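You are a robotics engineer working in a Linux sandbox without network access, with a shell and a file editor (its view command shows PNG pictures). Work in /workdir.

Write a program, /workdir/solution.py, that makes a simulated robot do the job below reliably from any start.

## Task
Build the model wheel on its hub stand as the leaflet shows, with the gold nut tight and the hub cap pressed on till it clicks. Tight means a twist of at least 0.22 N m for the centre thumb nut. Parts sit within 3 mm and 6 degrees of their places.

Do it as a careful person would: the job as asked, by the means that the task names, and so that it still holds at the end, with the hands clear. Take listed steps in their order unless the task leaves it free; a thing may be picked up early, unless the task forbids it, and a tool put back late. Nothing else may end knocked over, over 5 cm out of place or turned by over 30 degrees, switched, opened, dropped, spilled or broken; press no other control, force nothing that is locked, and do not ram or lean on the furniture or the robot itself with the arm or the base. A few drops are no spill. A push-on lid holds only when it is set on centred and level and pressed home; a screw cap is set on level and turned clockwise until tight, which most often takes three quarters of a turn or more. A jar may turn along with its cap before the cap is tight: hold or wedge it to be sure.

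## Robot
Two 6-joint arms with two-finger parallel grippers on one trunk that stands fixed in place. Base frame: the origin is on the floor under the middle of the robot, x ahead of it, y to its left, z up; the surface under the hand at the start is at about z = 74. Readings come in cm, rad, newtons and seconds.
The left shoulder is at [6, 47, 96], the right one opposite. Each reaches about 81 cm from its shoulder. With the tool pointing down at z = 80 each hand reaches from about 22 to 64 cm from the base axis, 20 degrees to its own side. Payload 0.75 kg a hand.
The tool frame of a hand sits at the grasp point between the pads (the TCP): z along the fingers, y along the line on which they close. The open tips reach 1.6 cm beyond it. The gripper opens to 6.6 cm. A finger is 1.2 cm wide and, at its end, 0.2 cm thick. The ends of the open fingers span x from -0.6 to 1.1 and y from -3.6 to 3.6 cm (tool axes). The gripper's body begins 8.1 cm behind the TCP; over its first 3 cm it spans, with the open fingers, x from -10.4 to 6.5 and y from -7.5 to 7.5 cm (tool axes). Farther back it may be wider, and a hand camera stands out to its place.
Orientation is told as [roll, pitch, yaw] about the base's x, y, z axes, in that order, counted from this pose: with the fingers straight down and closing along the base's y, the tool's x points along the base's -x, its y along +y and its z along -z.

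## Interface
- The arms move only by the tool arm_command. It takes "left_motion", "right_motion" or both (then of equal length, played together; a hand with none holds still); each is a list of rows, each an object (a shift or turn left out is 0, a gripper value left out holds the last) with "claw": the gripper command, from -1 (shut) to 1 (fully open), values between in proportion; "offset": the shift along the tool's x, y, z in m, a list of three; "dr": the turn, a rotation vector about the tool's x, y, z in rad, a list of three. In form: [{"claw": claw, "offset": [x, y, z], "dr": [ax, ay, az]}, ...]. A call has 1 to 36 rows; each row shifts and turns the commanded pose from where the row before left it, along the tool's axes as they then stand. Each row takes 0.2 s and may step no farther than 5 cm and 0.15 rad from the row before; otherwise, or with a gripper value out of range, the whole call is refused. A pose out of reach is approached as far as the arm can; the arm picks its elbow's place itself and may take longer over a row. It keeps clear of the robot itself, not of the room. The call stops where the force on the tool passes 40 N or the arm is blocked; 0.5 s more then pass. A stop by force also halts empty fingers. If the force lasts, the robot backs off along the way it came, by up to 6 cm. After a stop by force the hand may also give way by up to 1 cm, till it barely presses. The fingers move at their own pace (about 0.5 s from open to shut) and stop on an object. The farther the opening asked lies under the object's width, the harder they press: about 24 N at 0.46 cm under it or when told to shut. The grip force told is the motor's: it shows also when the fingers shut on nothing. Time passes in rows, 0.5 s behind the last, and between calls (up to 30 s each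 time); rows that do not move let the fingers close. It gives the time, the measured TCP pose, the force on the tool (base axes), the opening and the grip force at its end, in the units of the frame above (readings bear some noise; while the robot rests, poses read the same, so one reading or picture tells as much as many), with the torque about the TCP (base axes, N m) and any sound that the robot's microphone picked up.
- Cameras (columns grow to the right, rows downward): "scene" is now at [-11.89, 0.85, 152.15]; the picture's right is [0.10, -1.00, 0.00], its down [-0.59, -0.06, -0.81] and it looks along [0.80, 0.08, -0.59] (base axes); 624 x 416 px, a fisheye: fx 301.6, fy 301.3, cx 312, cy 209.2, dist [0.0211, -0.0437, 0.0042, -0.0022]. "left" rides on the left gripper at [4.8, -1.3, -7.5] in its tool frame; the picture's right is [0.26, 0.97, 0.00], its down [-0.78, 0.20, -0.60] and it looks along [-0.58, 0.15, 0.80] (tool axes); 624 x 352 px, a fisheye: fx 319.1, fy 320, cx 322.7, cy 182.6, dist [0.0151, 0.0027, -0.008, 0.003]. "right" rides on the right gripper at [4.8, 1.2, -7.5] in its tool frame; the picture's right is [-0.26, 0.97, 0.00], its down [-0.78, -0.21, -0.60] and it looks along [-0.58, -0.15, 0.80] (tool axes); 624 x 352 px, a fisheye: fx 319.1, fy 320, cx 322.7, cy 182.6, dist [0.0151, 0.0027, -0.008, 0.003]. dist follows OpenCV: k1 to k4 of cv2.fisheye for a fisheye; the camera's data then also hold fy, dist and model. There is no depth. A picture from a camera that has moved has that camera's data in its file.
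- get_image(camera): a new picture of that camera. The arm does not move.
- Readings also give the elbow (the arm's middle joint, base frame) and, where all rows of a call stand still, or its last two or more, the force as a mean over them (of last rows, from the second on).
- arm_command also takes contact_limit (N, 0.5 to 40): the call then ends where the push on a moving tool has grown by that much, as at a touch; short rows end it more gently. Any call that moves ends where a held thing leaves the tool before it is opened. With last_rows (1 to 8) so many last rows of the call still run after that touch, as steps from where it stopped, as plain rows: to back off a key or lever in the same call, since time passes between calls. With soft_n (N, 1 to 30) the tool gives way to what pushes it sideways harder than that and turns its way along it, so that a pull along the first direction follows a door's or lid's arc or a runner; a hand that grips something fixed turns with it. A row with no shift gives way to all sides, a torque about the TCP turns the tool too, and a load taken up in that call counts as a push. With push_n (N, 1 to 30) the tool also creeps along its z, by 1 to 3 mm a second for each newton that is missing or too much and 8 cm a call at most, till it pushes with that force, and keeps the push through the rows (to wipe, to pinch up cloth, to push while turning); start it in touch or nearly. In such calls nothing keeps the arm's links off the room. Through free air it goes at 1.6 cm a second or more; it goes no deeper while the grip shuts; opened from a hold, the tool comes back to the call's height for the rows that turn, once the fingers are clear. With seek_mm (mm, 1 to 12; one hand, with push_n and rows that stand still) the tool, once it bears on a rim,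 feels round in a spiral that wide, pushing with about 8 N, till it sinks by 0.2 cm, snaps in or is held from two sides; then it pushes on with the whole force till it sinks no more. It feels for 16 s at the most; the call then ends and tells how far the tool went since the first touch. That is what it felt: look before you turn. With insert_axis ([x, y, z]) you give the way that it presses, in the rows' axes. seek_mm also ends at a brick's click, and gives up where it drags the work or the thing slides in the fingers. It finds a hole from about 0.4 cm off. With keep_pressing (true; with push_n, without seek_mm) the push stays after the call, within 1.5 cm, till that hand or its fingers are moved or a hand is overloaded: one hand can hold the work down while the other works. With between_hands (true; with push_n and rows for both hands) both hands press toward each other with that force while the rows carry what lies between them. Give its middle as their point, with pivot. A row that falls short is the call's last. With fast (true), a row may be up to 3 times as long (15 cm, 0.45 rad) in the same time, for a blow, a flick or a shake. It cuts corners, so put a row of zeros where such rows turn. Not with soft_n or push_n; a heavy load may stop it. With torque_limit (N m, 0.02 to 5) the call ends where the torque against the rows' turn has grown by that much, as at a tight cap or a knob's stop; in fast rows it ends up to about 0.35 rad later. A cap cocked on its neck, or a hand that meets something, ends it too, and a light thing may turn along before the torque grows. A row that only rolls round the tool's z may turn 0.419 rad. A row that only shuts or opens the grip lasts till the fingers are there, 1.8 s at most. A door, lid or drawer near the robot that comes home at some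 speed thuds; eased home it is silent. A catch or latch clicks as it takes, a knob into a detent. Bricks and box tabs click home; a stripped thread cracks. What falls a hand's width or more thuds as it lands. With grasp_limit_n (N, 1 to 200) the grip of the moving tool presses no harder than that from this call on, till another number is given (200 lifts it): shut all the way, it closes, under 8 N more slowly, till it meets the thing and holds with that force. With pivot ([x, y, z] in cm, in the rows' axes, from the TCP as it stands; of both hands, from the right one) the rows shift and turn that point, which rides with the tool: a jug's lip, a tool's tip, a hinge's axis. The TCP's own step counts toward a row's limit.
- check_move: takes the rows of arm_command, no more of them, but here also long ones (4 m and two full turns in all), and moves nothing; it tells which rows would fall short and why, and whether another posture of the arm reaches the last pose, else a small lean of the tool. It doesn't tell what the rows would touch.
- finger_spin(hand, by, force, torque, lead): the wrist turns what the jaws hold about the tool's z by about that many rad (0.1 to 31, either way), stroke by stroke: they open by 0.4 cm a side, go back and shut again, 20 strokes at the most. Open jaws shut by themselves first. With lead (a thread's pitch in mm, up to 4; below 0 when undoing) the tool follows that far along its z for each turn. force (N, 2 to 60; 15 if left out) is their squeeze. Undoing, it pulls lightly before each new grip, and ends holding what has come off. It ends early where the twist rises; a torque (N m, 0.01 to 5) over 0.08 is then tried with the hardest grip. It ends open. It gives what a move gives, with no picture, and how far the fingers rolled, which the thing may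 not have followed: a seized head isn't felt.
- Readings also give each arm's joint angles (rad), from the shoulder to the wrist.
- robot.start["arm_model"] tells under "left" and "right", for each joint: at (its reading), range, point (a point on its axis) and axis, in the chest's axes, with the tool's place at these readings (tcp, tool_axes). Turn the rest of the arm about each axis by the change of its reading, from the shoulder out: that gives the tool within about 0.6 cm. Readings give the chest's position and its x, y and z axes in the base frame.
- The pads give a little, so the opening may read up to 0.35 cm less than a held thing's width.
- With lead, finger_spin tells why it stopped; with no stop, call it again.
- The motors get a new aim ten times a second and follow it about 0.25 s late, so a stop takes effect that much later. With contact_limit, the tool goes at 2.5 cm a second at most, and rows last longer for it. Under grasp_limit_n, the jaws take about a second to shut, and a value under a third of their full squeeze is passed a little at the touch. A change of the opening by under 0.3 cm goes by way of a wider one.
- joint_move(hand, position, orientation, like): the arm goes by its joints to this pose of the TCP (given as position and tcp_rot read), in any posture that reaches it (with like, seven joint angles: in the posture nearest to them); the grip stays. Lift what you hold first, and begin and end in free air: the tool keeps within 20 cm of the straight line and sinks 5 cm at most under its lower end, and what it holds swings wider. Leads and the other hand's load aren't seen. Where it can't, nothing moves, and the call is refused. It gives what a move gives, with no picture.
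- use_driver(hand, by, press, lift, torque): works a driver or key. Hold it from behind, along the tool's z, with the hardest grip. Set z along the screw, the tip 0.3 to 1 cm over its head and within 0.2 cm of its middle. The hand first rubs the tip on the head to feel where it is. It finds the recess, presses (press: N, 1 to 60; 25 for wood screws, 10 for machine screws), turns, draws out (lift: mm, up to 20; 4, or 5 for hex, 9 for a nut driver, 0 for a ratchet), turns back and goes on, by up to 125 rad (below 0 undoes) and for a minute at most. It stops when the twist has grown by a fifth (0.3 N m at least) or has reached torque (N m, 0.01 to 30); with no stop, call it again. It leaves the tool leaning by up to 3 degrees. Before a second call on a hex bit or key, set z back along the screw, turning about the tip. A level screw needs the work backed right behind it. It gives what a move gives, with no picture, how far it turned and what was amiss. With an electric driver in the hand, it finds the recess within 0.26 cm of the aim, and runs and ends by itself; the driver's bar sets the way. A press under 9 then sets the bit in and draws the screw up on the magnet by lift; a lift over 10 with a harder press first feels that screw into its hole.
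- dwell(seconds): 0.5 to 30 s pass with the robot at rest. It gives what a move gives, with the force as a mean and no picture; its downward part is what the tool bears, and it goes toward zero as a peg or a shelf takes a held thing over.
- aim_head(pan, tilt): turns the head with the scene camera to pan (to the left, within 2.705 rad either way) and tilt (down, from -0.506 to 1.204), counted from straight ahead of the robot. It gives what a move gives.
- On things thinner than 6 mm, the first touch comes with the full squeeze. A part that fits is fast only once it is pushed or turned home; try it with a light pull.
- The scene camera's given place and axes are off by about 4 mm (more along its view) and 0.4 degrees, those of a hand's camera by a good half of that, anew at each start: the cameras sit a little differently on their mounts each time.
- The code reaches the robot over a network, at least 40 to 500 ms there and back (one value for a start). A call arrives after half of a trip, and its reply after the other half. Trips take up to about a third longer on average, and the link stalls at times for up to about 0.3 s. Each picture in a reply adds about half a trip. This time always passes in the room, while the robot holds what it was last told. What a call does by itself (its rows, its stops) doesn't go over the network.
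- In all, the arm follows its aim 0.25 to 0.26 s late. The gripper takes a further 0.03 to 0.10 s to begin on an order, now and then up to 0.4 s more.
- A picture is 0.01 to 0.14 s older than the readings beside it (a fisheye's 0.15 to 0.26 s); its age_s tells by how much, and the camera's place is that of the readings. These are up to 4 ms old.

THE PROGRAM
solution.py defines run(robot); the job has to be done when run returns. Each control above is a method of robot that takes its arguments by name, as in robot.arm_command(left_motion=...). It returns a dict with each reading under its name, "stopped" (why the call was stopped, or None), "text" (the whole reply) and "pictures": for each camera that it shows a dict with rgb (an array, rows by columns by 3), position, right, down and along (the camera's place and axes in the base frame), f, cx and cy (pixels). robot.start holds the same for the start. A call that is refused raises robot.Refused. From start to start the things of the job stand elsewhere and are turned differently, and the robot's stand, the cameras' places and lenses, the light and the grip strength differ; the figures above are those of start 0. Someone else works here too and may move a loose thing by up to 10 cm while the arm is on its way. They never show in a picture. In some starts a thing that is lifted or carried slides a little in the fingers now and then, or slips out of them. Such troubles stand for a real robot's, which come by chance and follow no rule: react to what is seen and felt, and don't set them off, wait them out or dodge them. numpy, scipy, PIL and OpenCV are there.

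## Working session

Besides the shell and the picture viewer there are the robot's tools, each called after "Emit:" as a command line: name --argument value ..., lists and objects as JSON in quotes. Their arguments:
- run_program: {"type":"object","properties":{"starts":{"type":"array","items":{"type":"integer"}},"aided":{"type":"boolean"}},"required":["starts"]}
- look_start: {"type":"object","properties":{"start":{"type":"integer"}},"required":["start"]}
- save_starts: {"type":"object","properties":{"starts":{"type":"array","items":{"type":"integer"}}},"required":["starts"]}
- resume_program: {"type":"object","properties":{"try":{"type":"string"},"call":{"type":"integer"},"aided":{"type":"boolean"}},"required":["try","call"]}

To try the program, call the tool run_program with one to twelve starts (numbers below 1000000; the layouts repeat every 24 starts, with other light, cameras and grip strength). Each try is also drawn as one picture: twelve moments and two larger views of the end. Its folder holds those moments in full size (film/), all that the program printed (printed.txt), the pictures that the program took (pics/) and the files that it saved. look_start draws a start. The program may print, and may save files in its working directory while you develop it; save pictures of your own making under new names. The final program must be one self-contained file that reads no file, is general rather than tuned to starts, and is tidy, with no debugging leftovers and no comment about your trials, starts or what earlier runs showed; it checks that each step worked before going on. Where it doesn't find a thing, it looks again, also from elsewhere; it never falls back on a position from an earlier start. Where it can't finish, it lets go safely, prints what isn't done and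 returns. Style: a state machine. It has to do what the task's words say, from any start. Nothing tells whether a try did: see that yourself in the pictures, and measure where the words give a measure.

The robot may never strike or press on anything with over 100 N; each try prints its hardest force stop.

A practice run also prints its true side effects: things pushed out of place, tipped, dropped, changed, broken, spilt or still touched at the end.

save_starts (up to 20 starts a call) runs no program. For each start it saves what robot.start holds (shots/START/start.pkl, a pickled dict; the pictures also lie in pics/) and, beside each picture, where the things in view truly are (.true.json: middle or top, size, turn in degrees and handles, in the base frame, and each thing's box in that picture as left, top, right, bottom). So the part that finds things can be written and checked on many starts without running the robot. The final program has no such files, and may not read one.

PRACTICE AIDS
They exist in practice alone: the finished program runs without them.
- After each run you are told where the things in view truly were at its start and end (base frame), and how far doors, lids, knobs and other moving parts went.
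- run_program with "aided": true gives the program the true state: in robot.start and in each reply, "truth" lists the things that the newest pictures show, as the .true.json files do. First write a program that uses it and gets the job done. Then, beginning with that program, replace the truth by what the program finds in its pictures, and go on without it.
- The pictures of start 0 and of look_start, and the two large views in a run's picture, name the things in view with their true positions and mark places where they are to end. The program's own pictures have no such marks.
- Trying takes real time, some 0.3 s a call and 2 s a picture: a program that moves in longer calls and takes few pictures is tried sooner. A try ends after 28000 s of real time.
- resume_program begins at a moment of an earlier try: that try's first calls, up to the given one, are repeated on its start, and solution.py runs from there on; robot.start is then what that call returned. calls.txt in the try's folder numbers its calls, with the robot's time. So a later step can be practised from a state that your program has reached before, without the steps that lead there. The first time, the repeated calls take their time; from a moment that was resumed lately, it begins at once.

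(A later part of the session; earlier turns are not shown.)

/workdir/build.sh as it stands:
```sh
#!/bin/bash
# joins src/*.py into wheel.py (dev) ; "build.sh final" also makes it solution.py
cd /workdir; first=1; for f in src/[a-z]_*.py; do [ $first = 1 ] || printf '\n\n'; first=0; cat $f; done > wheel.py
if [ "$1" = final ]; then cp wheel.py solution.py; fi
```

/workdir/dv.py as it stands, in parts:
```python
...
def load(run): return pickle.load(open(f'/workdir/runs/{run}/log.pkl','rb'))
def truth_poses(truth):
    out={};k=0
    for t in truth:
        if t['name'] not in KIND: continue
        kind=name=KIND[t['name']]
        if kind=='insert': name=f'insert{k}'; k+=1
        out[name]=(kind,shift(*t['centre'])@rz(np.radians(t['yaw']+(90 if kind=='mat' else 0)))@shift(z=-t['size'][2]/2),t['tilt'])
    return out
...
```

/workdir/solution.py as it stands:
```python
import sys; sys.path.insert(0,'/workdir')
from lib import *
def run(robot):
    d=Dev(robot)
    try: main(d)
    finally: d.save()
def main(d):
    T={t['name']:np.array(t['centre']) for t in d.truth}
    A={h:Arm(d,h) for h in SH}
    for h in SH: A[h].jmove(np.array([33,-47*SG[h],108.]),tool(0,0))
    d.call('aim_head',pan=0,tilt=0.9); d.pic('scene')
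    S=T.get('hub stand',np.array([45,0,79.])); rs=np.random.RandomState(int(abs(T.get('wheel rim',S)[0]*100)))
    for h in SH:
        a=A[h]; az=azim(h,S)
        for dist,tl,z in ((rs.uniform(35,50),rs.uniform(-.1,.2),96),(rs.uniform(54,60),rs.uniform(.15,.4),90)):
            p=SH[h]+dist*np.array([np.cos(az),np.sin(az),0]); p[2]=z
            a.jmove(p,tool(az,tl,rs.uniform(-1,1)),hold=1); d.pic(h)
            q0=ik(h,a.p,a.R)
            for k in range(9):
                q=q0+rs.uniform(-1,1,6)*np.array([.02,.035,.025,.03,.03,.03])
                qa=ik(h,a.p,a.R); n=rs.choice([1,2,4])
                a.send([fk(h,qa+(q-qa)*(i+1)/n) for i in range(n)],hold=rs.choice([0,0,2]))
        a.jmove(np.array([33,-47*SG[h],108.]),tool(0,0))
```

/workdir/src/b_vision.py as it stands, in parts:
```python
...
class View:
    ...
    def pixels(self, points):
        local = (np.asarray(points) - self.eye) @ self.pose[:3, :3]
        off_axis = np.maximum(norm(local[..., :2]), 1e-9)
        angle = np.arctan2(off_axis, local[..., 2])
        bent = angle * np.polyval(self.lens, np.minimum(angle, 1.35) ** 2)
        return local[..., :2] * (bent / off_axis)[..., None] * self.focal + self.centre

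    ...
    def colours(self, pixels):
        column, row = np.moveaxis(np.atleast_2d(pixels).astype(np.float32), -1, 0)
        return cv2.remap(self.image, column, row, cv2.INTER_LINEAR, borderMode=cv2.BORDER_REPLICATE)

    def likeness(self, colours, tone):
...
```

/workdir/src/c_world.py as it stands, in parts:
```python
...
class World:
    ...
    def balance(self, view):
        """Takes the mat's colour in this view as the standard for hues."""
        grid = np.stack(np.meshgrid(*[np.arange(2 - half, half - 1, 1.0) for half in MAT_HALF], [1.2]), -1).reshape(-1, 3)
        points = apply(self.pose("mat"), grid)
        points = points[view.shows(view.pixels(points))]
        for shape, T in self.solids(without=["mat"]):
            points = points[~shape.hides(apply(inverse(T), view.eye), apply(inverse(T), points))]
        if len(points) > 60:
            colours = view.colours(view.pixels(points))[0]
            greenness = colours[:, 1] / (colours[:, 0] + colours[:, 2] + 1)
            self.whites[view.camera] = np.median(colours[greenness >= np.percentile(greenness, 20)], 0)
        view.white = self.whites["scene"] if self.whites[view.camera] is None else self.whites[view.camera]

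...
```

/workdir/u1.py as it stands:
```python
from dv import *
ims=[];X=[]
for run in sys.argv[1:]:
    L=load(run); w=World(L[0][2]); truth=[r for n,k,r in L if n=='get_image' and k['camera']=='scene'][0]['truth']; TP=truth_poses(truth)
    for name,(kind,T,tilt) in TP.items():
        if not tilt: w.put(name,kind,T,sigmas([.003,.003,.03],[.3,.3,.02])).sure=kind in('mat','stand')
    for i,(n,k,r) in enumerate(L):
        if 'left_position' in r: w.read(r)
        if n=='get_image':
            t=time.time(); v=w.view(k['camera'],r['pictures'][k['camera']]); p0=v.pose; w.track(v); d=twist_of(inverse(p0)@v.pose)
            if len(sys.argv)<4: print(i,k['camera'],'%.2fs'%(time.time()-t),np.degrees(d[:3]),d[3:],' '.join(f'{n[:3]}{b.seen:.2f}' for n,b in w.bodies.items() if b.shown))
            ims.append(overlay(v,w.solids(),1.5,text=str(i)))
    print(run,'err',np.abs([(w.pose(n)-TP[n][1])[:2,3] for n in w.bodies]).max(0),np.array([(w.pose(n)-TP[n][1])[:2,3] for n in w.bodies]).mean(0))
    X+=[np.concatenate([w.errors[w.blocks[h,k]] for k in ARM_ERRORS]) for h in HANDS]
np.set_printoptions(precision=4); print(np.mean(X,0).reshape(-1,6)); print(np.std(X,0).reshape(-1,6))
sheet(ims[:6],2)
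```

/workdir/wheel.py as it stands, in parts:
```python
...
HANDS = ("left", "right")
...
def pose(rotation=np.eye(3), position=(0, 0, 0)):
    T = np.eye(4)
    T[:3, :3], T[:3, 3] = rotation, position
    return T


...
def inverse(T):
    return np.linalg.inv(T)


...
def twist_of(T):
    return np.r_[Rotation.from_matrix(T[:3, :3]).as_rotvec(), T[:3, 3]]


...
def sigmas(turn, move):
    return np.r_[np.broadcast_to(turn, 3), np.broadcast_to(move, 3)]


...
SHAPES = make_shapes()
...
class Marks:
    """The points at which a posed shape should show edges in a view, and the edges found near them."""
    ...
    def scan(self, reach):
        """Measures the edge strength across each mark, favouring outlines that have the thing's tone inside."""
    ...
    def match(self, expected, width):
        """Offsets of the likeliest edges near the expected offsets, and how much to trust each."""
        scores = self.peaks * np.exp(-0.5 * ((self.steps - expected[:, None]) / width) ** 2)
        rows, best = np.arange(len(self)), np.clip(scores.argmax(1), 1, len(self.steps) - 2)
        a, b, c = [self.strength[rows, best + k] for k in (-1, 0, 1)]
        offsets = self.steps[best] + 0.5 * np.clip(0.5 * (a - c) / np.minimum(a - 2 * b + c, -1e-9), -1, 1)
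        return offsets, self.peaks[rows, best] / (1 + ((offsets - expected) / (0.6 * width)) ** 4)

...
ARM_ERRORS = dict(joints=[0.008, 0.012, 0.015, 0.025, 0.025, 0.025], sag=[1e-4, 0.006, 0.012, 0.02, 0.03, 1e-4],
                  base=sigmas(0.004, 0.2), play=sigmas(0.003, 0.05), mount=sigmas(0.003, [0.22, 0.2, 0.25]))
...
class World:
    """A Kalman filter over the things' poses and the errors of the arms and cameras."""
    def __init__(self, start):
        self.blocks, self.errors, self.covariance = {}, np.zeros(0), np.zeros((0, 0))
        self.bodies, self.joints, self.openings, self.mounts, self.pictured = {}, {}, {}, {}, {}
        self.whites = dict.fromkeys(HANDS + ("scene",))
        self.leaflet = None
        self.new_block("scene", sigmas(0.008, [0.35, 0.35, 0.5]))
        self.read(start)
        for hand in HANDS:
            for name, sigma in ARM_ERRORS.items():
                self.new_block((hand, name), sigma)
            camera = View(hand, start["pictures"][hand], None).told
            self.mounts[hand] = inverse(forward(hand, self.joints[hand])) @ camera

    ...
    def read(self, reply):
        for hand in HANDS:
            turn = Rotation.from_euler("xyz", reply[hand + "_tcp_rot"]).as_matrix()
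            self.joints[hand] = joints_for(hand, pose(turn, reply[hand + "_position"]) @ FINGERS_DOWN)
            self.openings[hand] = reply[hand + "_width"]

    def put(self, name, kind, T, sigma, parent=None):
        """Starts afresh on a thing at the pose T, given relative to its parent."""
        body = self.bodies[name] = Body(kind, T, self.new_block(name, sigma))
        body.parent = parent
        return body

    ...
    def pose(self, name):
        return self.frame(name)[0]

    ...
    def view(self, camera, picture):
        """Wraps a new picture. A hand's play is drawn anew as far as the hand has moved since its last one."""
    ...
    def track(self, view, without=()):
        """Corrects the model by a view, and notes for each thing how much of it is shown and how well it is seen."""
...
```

```bash
cd /workdir; cat > d1.py <<'E'
from dv import *
L=load('008_start24')
for i in (0,4,6):
    print(i,[ (t['name'],t['centre']) for t in L[i][2]['truth']])
print(L[0][2]['truth'][0])
import json
print([ (t['name'],t.get('centre'),t.get('size'),t.get('yaw')) for t in json.load(open('shots/0/pics/000_scene.true.json'))] if os.path.exists('shots/0/pics/000_scene.true.json') else os.listdir('shots/0'))
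E
python d1.py; ls shots/0 shots/0/pics; ls runs/008_start24
```

```text
0 [('brake disc', [52.7, 24.5, 76.0]), ('brake caliper', [38.6, -11.4, 76.4]), ('wheel rim', [54.9, -18.8, 77.0]), ('model tyre', [35.1, 34.2, 76.9]), ('spacer collar', [59.3, 6.0, 75.5]), ('spoke insert', [50.1, -39.3, 76.2]), ('spoke insert', [29.6, -43.0, 75.7]), ('spoke insert', [27.2, -24.3, 75.9]), ('spoke insert', [34.8, -42.7, 75.7]), ('spoke insert', [39.2, -33.8, 76.2]), ('centre thumb nut', [63.6, 18.3, 74.6]), ('hub cap', [31.2, 15.0, 76.0]), ('hub stand', [41.5, 0.5, 79.4]), ('wheel board', [43.5, 0.5, 74.6])]
4 [('brake disc', [52.7, 24.5, 76.0]), ('brake caliper', [38.6, -11.4, 76.4]), ('wheel rim', [54.9, -18.8, 77.0]), ('model tyre', [35.1, 34.2, 76.9]), ('spacer collar', [59.3, 6.0, 75.5]), ('spoke insert', [50.1, -39.3, 76.2]), ('spoke insert', [29.6, -43.0, 75.7]), ('spoke insert', [27.2, -24.3, 75.9]), ('spoke insert', [34.8, -42.7, 75.7]), ('spoke insert', [39.2, -33.8, 76.2]), ('centre thumb nut', [63.6, 18.3, 74.6]), ('hub cap', [31.2, 15.0, 76.0])]
6 [('brake disc', [52.7, 24.5, 76.0]), ('brake caliper', [38.6, -11.4, 76.4]), ('wheel rim', [54.9, -18.8, 77.0]), ('model tyre', [35.1, 34.2, 76.9]), ('spoke insert', [50.1, -39.3, 76.2]), ('spoke insert', [29.6, -43.0, 75.7]), ('spoke insert', [27.2, -24.3, 75.9]), ('spoke insert', [34.8, -42.7, 75.7]), ('spoke insert', [39.2, -33.8, 76.2]), ('centre thumb nut', [63.6, 18.3, 74.6]), ('hub cap', [31.2, 15.0, 76.0]), ('hub stand', [41.5, 0.5, 79.4]), ('wheel board', [43.5, 0.5, 74.6])]
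{'name': 'brake disc', 'centre': [52.7, 24.5, 76.0], 'size': [9.2, 9.2, 1.6], 'yaw': -10.0, 'tilt': 0, 'foot_top_z': [75.2, 76.8]}
shots/0:
pics
start.pkl

shots/0/pics:
000_left.json
000_left.png
000_left.true.json
000_right.json
000_right.png
000_right.true.json
000_scene.json
000_scene.png
000_scene.true.json
calls.txt
film
film.png
log.pkl
pics
printed.txt
solution.pyTraceback (most recent call last):
  File "/workdir/d1.py", line 7, in <module>
    print([ (t['name'],t.get('centre'),t.get('size'),t.get('yaw')) for t in json.load(open('shots/0/pics/000_scene.true.json'))] if os.path.exists('shots/0/pics/000_scene.true.json') else os.listdir('shots/0'))
             ~^^^^^^^^
TypeError: string indices must be integers, not 'str'
```

```bash
cd /workdir; python - <<'E'
s=open('u1.py').read()
s=s.replace("TP=truth_poses(truth)","TP=truth_poses(truth+[t for t in L[0][2]['truth'] if t['name'] in('hub stand','wheel board')])")
open('u1.py','w').write(s)
E
python u1.py 008_start24 007_start10 2>&1 | tail -50
```

```text
4 scene 0.09s [0.03 0.16 0.08] [ 0.15  0.24 -0.53] dis0.60 cal0.76 rim0.83 tyr0.88 ins0.80 ins0.92 nut0.89 sta0.88 mat0.89
6 left 0.17s [ 0.23 -1.33  4.18] [0.09 0.54 0.26] dis0.07 cal0.79 rim0.16 ins0.85 nut0.20 cap0.97 sta0.19 mat0.12
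17 left 0.09s [-0.22 -0.49  0.32] [ 0.19  0.02 -0.01] dis0.82 cal0.87 rim0.48 tyr0.23 ins0.88 ins0.46 nut0.92 sta0.68 mat0.97
29 right 0.12s [ 0.71 -2.33  0.34] [-0.35 -0.23  0.64] cal0.66 rim0.13 ins0.08 ins0.07 cap0.04 sta0.17 mat0.09
40 right 0.10s [ 0.6  -0.19  1.07] [ 0.22  0.39 -0.02] dis0.21 rim0.08 tyr0.44 nut0.92 cap0.91 sta0.07 mat0.27
008_start24 err [0.16 0.26] [-0.01  0.02]
4 scene 0.11s [-0.14  0.15  0.01] [ 0.02  0.16 -0.96] dis0.62 rim0.83 tyr0.74 spa0.86 ins0.77 ins0.91 ins0.84 ins0.68 ins0.89 nut0.88 sta0.80 mat0.84
7 left 0.17s [-0.81 -0.5  -0.19] [-0.32  0.51 -0.64] dis0.05 rim0.10 spa0.06 ins0.70 ins0.77 nut0.55 cap0.88 sta0.04 mat0.03
10 left 0.10s [-0.55  0.3  -0.22] [-0.24 -0.43  0.14] rim0.66 spa0.61 ins0.60 ins0.55 ins0.21 ins0.76 cap0.81 sta0.66 mat0.87
13 left 0.08s [ 0.06 -0.16 -0.06] [0.01 0.11 0.08] dis0.63 tyr0.50 ins0.88 cap0.57 sta0.83 mat0.92
17 left 0.05s [ 0.   -0.32 -0.06] [-0.02  0.05  0.02] dis0.45 sta0.80 mat0.96
23 right 0.14s [-0.75 -0.93 -3.69] [0.11 0.18 0.27] dis0.85 rim0.73 tyr0.84 spa0.66 ins0.04 ins0.91 sta0.80 mat0.95
26 right 0.10s [ 0.05  0.14 -0.19] [ 0.09 -0.1   0.01] dis0.78 rim0.78 tyr0.76 spa0.75 ins0.88 sta0.81 mat0.91
007_start10 err [0.26 0.28] [ 0.07 -0.05]
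[[-0.0006  0.003  -0.0033 -0.0104  0.0029  0.0217]
 [ 0.      0.0008 -0.0017 -0.0001  0.0019 -0.    ]
 [ 0.0004  0.0009 -0.0001 -0.0233  0.0508 -0.0043]
 [-0.      0.0002  0.0007 -0.0193  0.0097 -0.0002]
 [-0.0004  0.0009 -0.0006 -0.0345  0.0599 -0.0683]]
[[0.0092 0.002  0.0023 0.0305 0.018  0.0325]
 [0.     0.0015 0.0014 0.0008 0.0028 0.    ]
 [0.0008 0.0013 0.0023 0.1711 0.1065 0.0577]
 [0.002  0.0006 0.0013 0.0294 0.017  0.0116]
 [0.0013 0.0006 0.0018 0.0743 0.0992 0.2121]]
```

View /workdir/v/a.png

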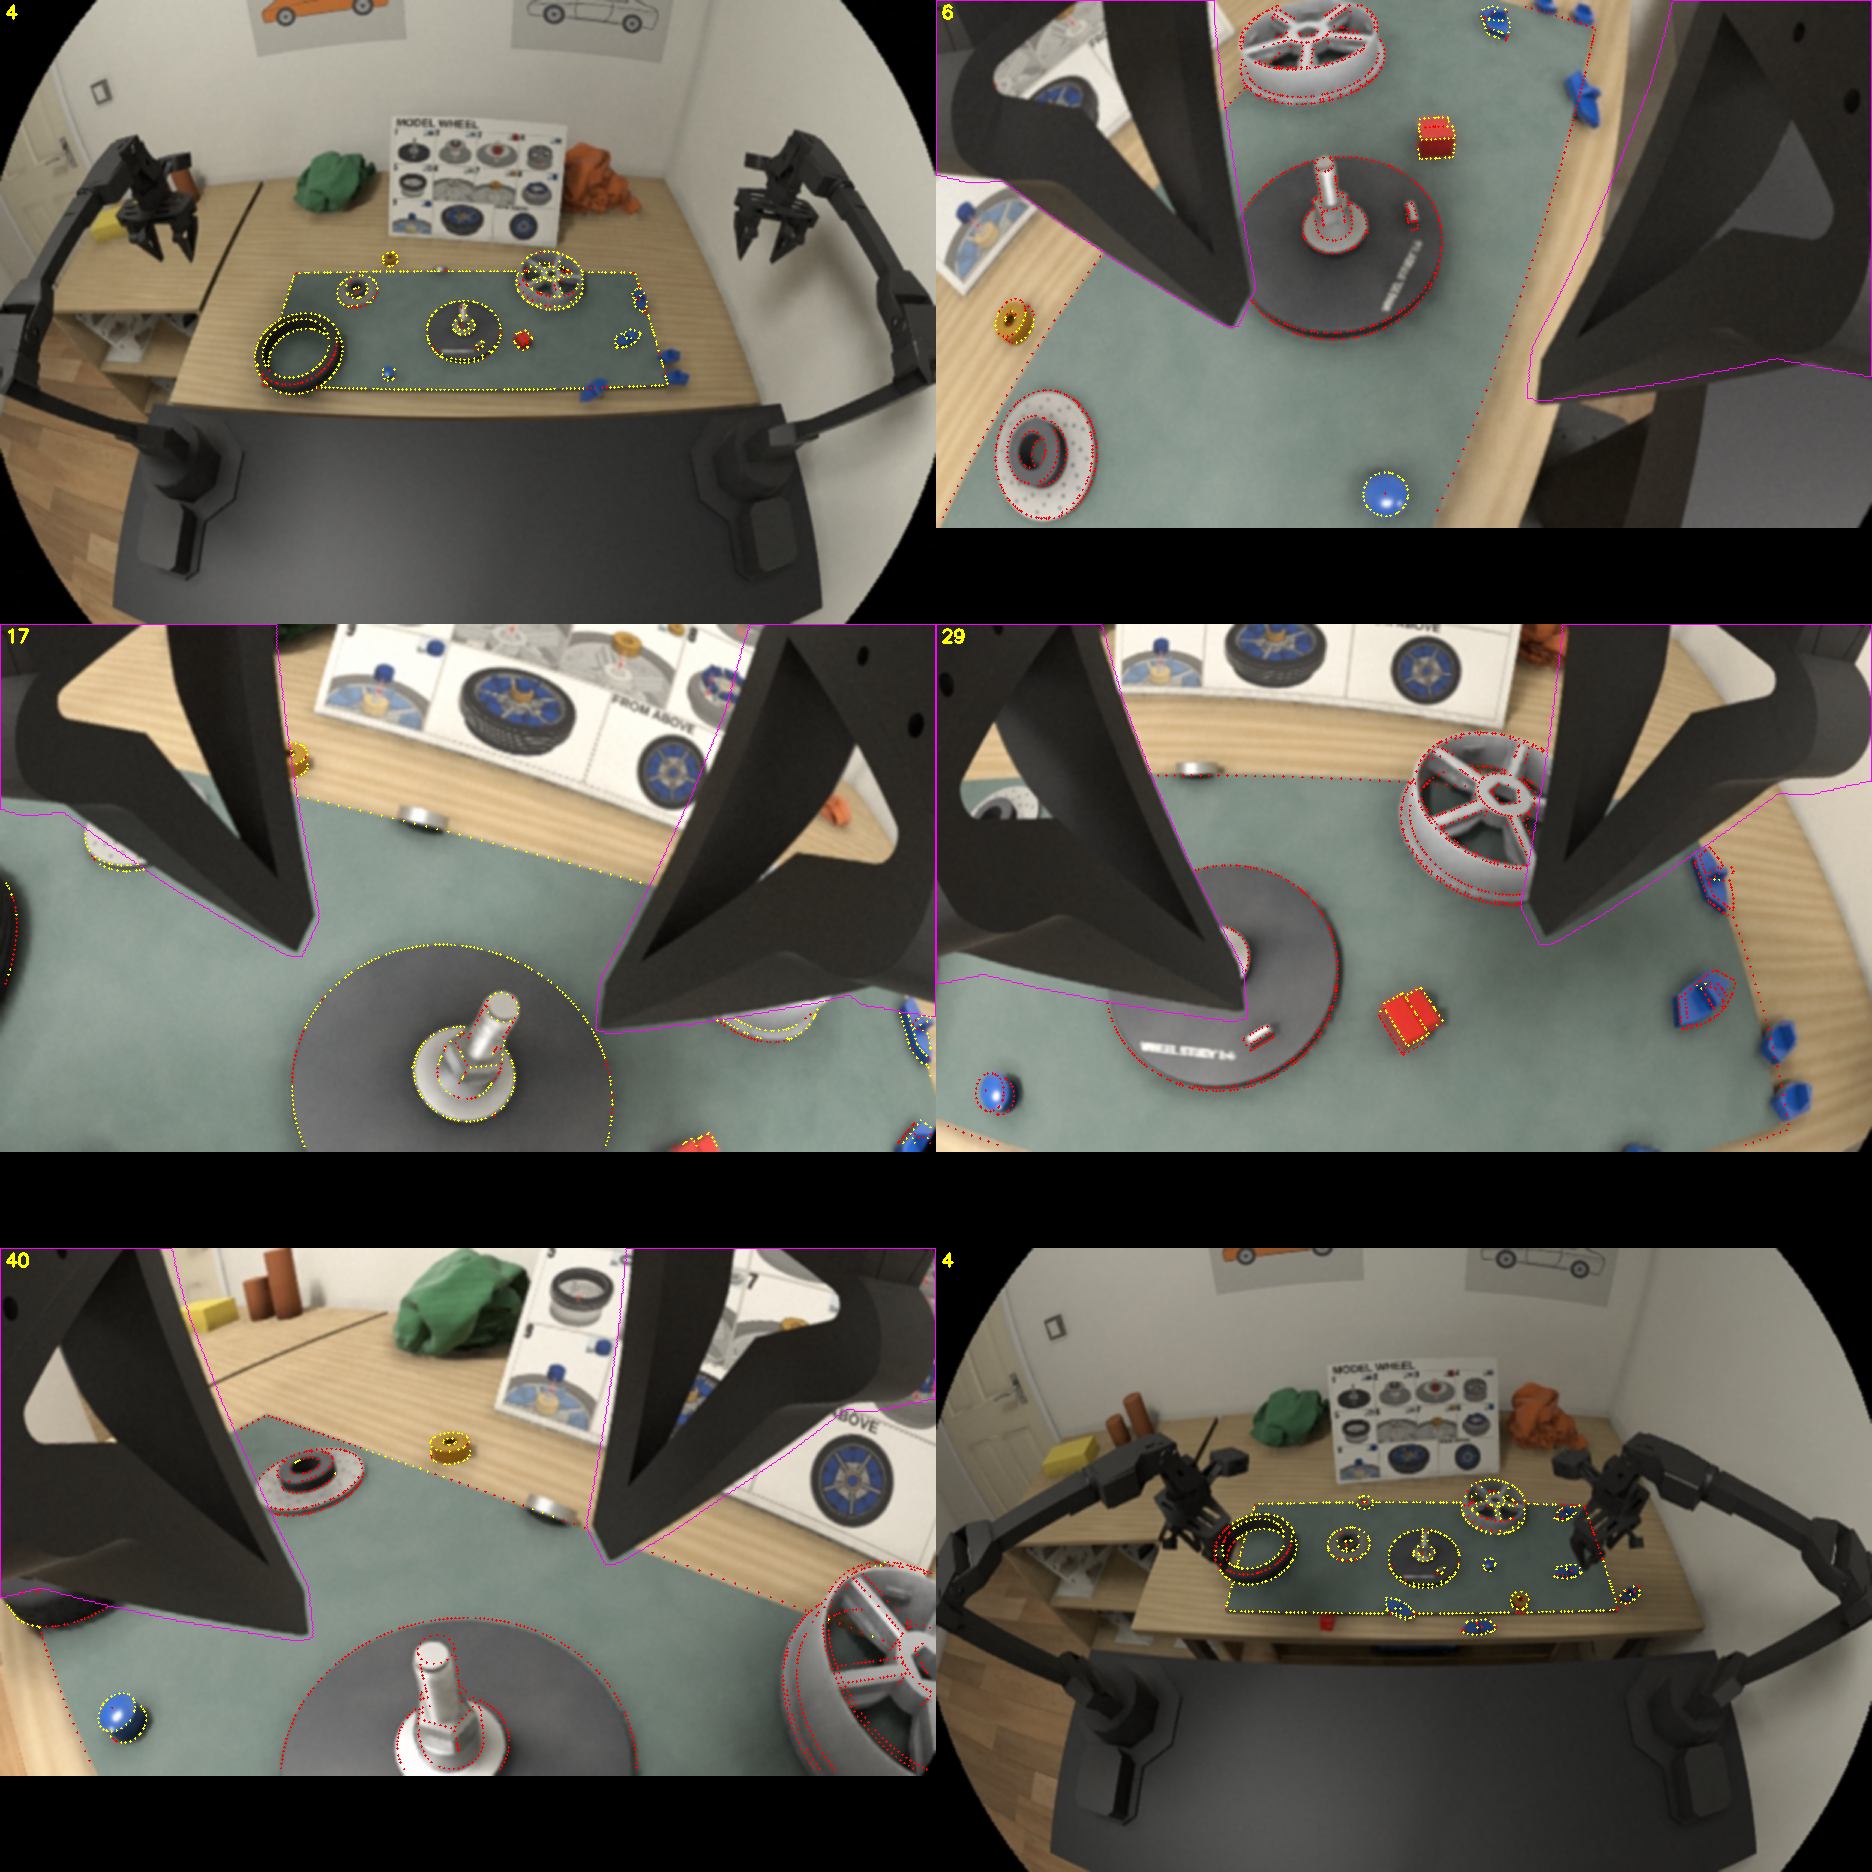

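```bash
cd /workdir; cat > d1.py <<'E'
from dv import *
L=load('008_start24'); w=World(L[0][2]); TP=truth_poses(L[0][2]['truth'])
for name,(kind,T,tilt) in TP.items():
    if not tilt: w.put(name,kind,T,sigmas([.003,.003,.03],[.3,.3,.02])).sure=kind in('mat','stand')
for i,(n,k,r) in enumerate(L):
    if 'left_position' in r: w.read(r)
    if n=='get_image':
        v=w.view(k['camera'],r['pictures'][k['camera']]); w.track(v); print(i,v.white)
        m=Marks(v,SHAPES['mat'],w.pose('mat'),[],5).scan(3)
        print(m.inside[:,6].mean(),m.outside[:,6].mean(),m.strength.max(1).mean(), m.match(np.zeros(len(m)),1.6)[0][::6])
E
python d1.py
```

```text
4 [83.25 93.21 88.03]
0.78200954 0.015659759 0.21868949 [-0.12 -0.34 -0.02 -0.09 -0.08 -0.13  1.2  -0.24  0.02  1.15 -1.3  -0.01 -0.63  0.67  1.59 -0.28 -0.08  0.04 -0.03  0.05 -0.07  2.4  -0.13]
6 [183.31 159.24 121.36]
0.0 0.61967045 0.17978476 [-1.57  1.24 -1.47  0.73 -1.22 -1.14 -1.11 -0.04 -0.89 -0.53 -0.58 -0.91 -1.05 -1.32 -2.45 -1.77  2.21  1.12 -2.41 -2.75]
17 [137.56 153.53 142.53]
0.8333333 0.0 0.21231171 [-0.46 -0.8   0.06 -0.11 -0.14  0.43 -0.05]
29 [ 55.14  75.17 127.3 ]
0.07353065 0.036114033 0.20470506 [-1.14 -2.61 -2.42  3.58 -0.78 -4.   -3.95  3.16  0.1   2.19  1.6   1.28  0.95  1.01  0.66]
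40 [86.8  85.62 83.38]
0.29040703 0.18386307 0.17300844 [-1.22 -1.02 -3.19  0.6  -2.77 -2.17 -2.19 -1.94 -1.01 -0.95 -0.37 -0.08  0.11  0.34  0.41  0.54]
```

```bash
cd /workdir; python - <<'E'
s=open('src/b_vision.py').read()
s=s.replace("""        column, row = np.moveaxis(np.atleast_2d(pixels).astype(np.float32), -1, 0)
        return cv2.remap(self.image, column, row, cv2.INTER_LINEAR, borderMode=cv2.BORDER_REPLICATE)
""","""        column, row = pixels.reshape(len(pixels), -1, 2).astype(np.float32).transpose(2, 0, 1)
        colours = cv2.remap(self.image, column, row, cv2.INTER_LINEAR, borderMode=cv2.BORDER_REPLICATE)
        return colours.reshape(pixels.shape[:-1] + (3,))
""")
open('src/b_vision.py','w').write(s)
s=open('src/c_world.py').read()
s=s.replace("view.colours(view.pixels(points))[0]","view.colours(view.pixels(points))")
open('src/c_world.py','w').write(s)
E
./build.sh; python u1.py 008_start24 007_start10 2>&1 | tail -50;  python u1.py 008_start{24..35} 007_start{7,9,10,11} 2>&1 | tail -50
```

```text
4 scene 0.09s [0.05 0.17 0.08] [ 0.13  0.26 -0.52] dis0.59 cal0.75 rim0.84 tyr0.88 ins0.81 ins0.93 nut0.80 sta0.91 mat0.87
6 left 0.12s [-0.03 -1.32  4.6 ] [0.17 0.41 0.3 ] dis0.88 cal0.80 rim0.69 ins0.79 nut0.90 cap0.98 sta0.76 mat0.91
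17 left 0.08s [ 0.02 -0.18  0.1 ] [ 0.09 -0.01 -0.03] dis0.81 cal0.87 rim0.51 tyr0.29 ins0.87 ins0.43 nut0.86 sta0.68 mat0.95
29 right 0.12s [ 1.9  -2.73  0.27] [-0.22  0.42  0.26] cal0.81 rim0.73 ins0.88 ins0.89 cap0.93 sta0.80 mat0.87
40 right 0.08s [0.2  0.11 0.33] [ 0.12  0.08 -0.06] dis0.76 rim0.73 tyr0.77 nut0.90 cap0.92 sta0.79 mat0.96
008_start24 err [0.12 0.27] [-0.03 -0.01]
4 scene 0.11s [-0.12  0.16 -0.  ] [ 0.    0.19 -0.97] dis0.63 rim0.83 tyr0.74 spa0.83 ins0.74 ins0.91 ins0.82 ins0.70 ins0.86 nut0.88 sta0.89 mat0.82
7 left 0.14s [-1.22 -0.69 -0.57] [-0.38  0.08 -0.41] dis0.86 rim0.64 spa0.66 ins0.66 ins0.66 nut0.93 cap0.87 sta0.63 mat0.79
10 left 0.10s [-0.08  0.1   0.08] [-0.1  -0.02 -0.03] rim0.66 spa0.61 ins0.60 ins0.53 ins0.22 ins0.76 cap0.81 sta0.66 mat0.86
13 left 0.09s [ 0.07 -0.09 -0.05] [-0.03  0.13  0.07] dis0.63 tyr0.46 ins0.88 cap0.59 sta0.83 mat0.92
17 left 0.05s [ 0.01 -0.32 -0.06] [-0.02  0.05  0.02] dis0.46 sta0.86 mat0.94
23 right 0.15s [-0.74 -0.93 -3.69] [0.12 0.19 0.27] dis0.90 rim0.74 tyr0.86 spa0.71 ins0.05 ins0.90 sta0.84 mat0.93
26 right 0.10s [ 0.04  0.14 -0.2 ] [ 0.09 -0.11  0.02] dis0.77 rim0.79 tyr0.76 spa0.71 ins0.88 sta0.81 mat0.92
007_start10 err [0.25 0.3 ] [ 0.07 -0.05]
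[[-0.0015  0.0035 -0.0043 -0.0088  0.006   0.0191]
 [ 0.      0.0008 -0.0029 -0.0003  0.0005 -0.    ]
 [ 0.0003  0.001  -0.0004 -0.      0.0952  0.0144]
 [ 0.0002  0.0002  0.0003 -0.0206  0.0086 -0.0051]
 [-0.0002  0.0008 -0.0007 -0.0327  0.0613 -0.0678]]
[[0.0098 0.0032 0.0028 0.0313 0.0252 0.0312]
 [0.     0.0011 0.0021 0.0005 0.0026 0.    ]
 [0.0006 0.0013 0.0024 0.2198 0.0917 0.0708]
 [0.0017 0.0008 0.0007 0.0308 0.0182 0.0175]
 [0.0014 0.0006 0.0018 0.0752 0.0966 0.2125]]
008_start24 err [0.12 0.27] [-0.03 -0.01]
008_start25 err [0.11 0.2 ] [-0.05  0.02]
008_start26 err [0.08 0.14] [0.02 0.03]
008_start27 err [0.22 0.27] [-0.05 -0.02]
008_start28 err [0.17 0.13] [ 0.01 -0.05]
008_start29 err [0.17 0.19] [-0.05  0.03]
008_start30 err [0.19 0.21] [ 0.1  -0.02]
008_start31 err [0.12 0.17] [0.   0.02]
008_start32 err [0.11 0.21] [ 0.02 -0.02]
008_start33 err [0.2  0.21] [ 0.03 -0.09]
008_start34 err [0.21 0.14] [ 0.05 -0.05]
008_start35 err [0.23 0.24] [0.02 0.  ]
Traceback (most recent call last):
  File "/workdir/u1.py", line 4, in <module>
    L=load(run); w=World(L[0][2]); truth=[r for n,k,r in L if n=='get_image' and k['camera']=='scene'][0]['truth']; TP=truth_poses(truth+[t for t in L[0][2]['truth'] if t['name'] in('hub stand','wheel board')])
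                                         ~~~~~~~~~~~~~~~~~~~~~~~~~~~~~~~~~~~~~~~~~~~~~~~~~~~~~~~~~~~~~^^^
IndexError: list index out of range
```

```bash
cd /workdir; cat > u1.py <<'E'
from dv import *
X=[];E={};S={}
for run in sys.argv[1:]:
    L=load(run); w=World(L[0][2]); TP=truth_poses(L[0][2]['truth'])
    if 'mat' not in TP: continue
    for name,(kind,T,tilt) in TP.items():
        if not tilt: w.put(name,kind,T,sigmas([.003,.003,.03],[.3,.3,.02])).sure=kind in('mat','stand')
    for i,(n,k,r) in enumerate(L):
        if 'left_position' in r: w.read(r)
        if n=='get_image':
            v=w.view(k['camera'],r['pictures'][k['camera']]); w.track(v)
            for nm,b in w.bodies.items():
                if b.shown>.5: S.setdefault((b.kind,k['camera']=='scene'),[]).append(b.seen)
    for n,b in w.bodies.items():
        d=twist_of(inverse(TP[n][1])@w.pose(n))
        if b.sure: E.setdefault(b.kind,[]).append(np.r_[(w.pose(n)-TP[n][1])[:3,3],np.degrees(d[:3])])
    X+=[np.concatenate([w.errors[w.blocks[h,k]] for k in ARM_ERRORS]) for h in HANDS]
for k,e in E.items(): print(k,len(e),np.mean(e,0),np.std(e,0))
for k,e in sorted(S.items()): print(k,len(e),np.percentile(e,[0,10,50,90]))
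np.set_printoptions(precision=4); print(np.mean(X,0).reshape(-1,6)); print(np.std(X,0).reshape(-1,6))
E
python u1.py 008_start{24..35}
```

```text
disc 11 [ 0.01  0.05 -0.01  0.02  0.   -0.01] [0.07 0.05 0.01 0.05 0.08 0.15]
caliper 11 [-0.02  0.03 -0.    0.01 -0.01  0.16] [0.07 0.06 0.01 0.04 0.05 0.67]
rim 12 [-0.02 -0.03 -0.01 -0.01  0.04 -0.03] [0.05 0.05 0.01 0.09 0.06 0.23]
tyre 11 [0.02 0.09 0.   0.01 0.03 0.01] [0.09 0.06 0.   0.14 0.12 0.26]
insert 38 [ 0.02 -0.1   0.01 -0.01  0.01  0.1 ] [0.09 0.08 0.01 0.04 0.04 0.58]
nut 10 [ 0.04  0.02  0.01 -0.    0.    0.  ] [0.07 0.05 0.01 0.02 0.01 0.15]
cap 8 [ 0.01  0.01 -0.    0.01  0.    0.01] [0.04 0.06 0.01 0.01 0.01 0.12]
stand 12 [-0.    0.02 -0.03 -0.03  0.05  0.13] [0.05 0.05 0.01 0.06 0.06 0.19]
mat 12 [-0.03  0.02 -0.01  0.06  0.03 -0.03] [0.05 0.05 0.   0.05 0.07 0.09]
spacer 11 [ 0.06  0.04  0.01 -0.   -0.   -0.09] [0.06 0.08 0.01 0.01 0.02 0.13]
('caliper', False) 22 [0.07 0.64 0.83 0.9 ]
('caliper', True) 11 [0.62 0.64 0.71 0.88]
('cap', False) 21 [0.32 0.58 0.75 0.92]
('cap', True) 1 [0.89 0.89 0.89 0.89]
('disc', False) 26 [0.64 0.72 0.79 0.88]
('disc', True) 11 [0.58 0.59 0.67 0.77]
('insert', False) 77 [0.11 0.54 0.78 0.9 ]
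('insert', True) 48 [0.65 0.74 0.86 0.91]
('mat', False) 2 [0.88 0.89 0.92 0.95]
('mat', True) 12 [0.83 0.87 0.89 0.91]
('nut', False) 23 [0.29 0.58 0.83 0.91]
('nut', True) 11 [0.51 0.55 0.81 0.89]
('rim', False) 26 [0.21 0.67 0.7  0.76]
('rim', True) 12 [0.77 0.78 0.82 0.84]
('spacer', False) 26 [0.52 0.58 0.68 0.77]
('spacer', True) 11 [0.56 0.57 0.67 0.77]
('stand', False) 42 [0.12 0.69 0.78 0.84]
('stand', True) 12 [0.81 0.83 0.86 0.91]
('tyre', False) 10 [0.18 0.54 0.73 0.78]
('tyre', True) 12 [0.83 0.84 0.85 0.88]
[[-0.0011 -0.0003  0.0015 -0.0019  0.0003  0.0126]
 [ 0.      0.0001 -0.0004  0.     -0.0054  0.    ]
 [-0.0001 -0.0002 -0.0003  0.0118  0.0421 -0.0176]
 [-0.0001  0.      0.0002 -0.0169  0.0043  0.0079]
 [-0.0008  0.0001  0.0012  0.0103  0.0436 -0.0417]]
[[0.0092 0.0044 0.0046 0.0357 0.0207 0.0292]
 [0.     0.0015 0.0023 0.     0.0076 0.    ]
 [0.0017 0.0017 0.0023 0.1827 0.1518 0.0644]
 [0.0012 0.0014 0.001  0.0177 0.0153 0.0134]
 [0.0015 0.0018 0.0017 0.1457 0.1486 0.2344]]
```

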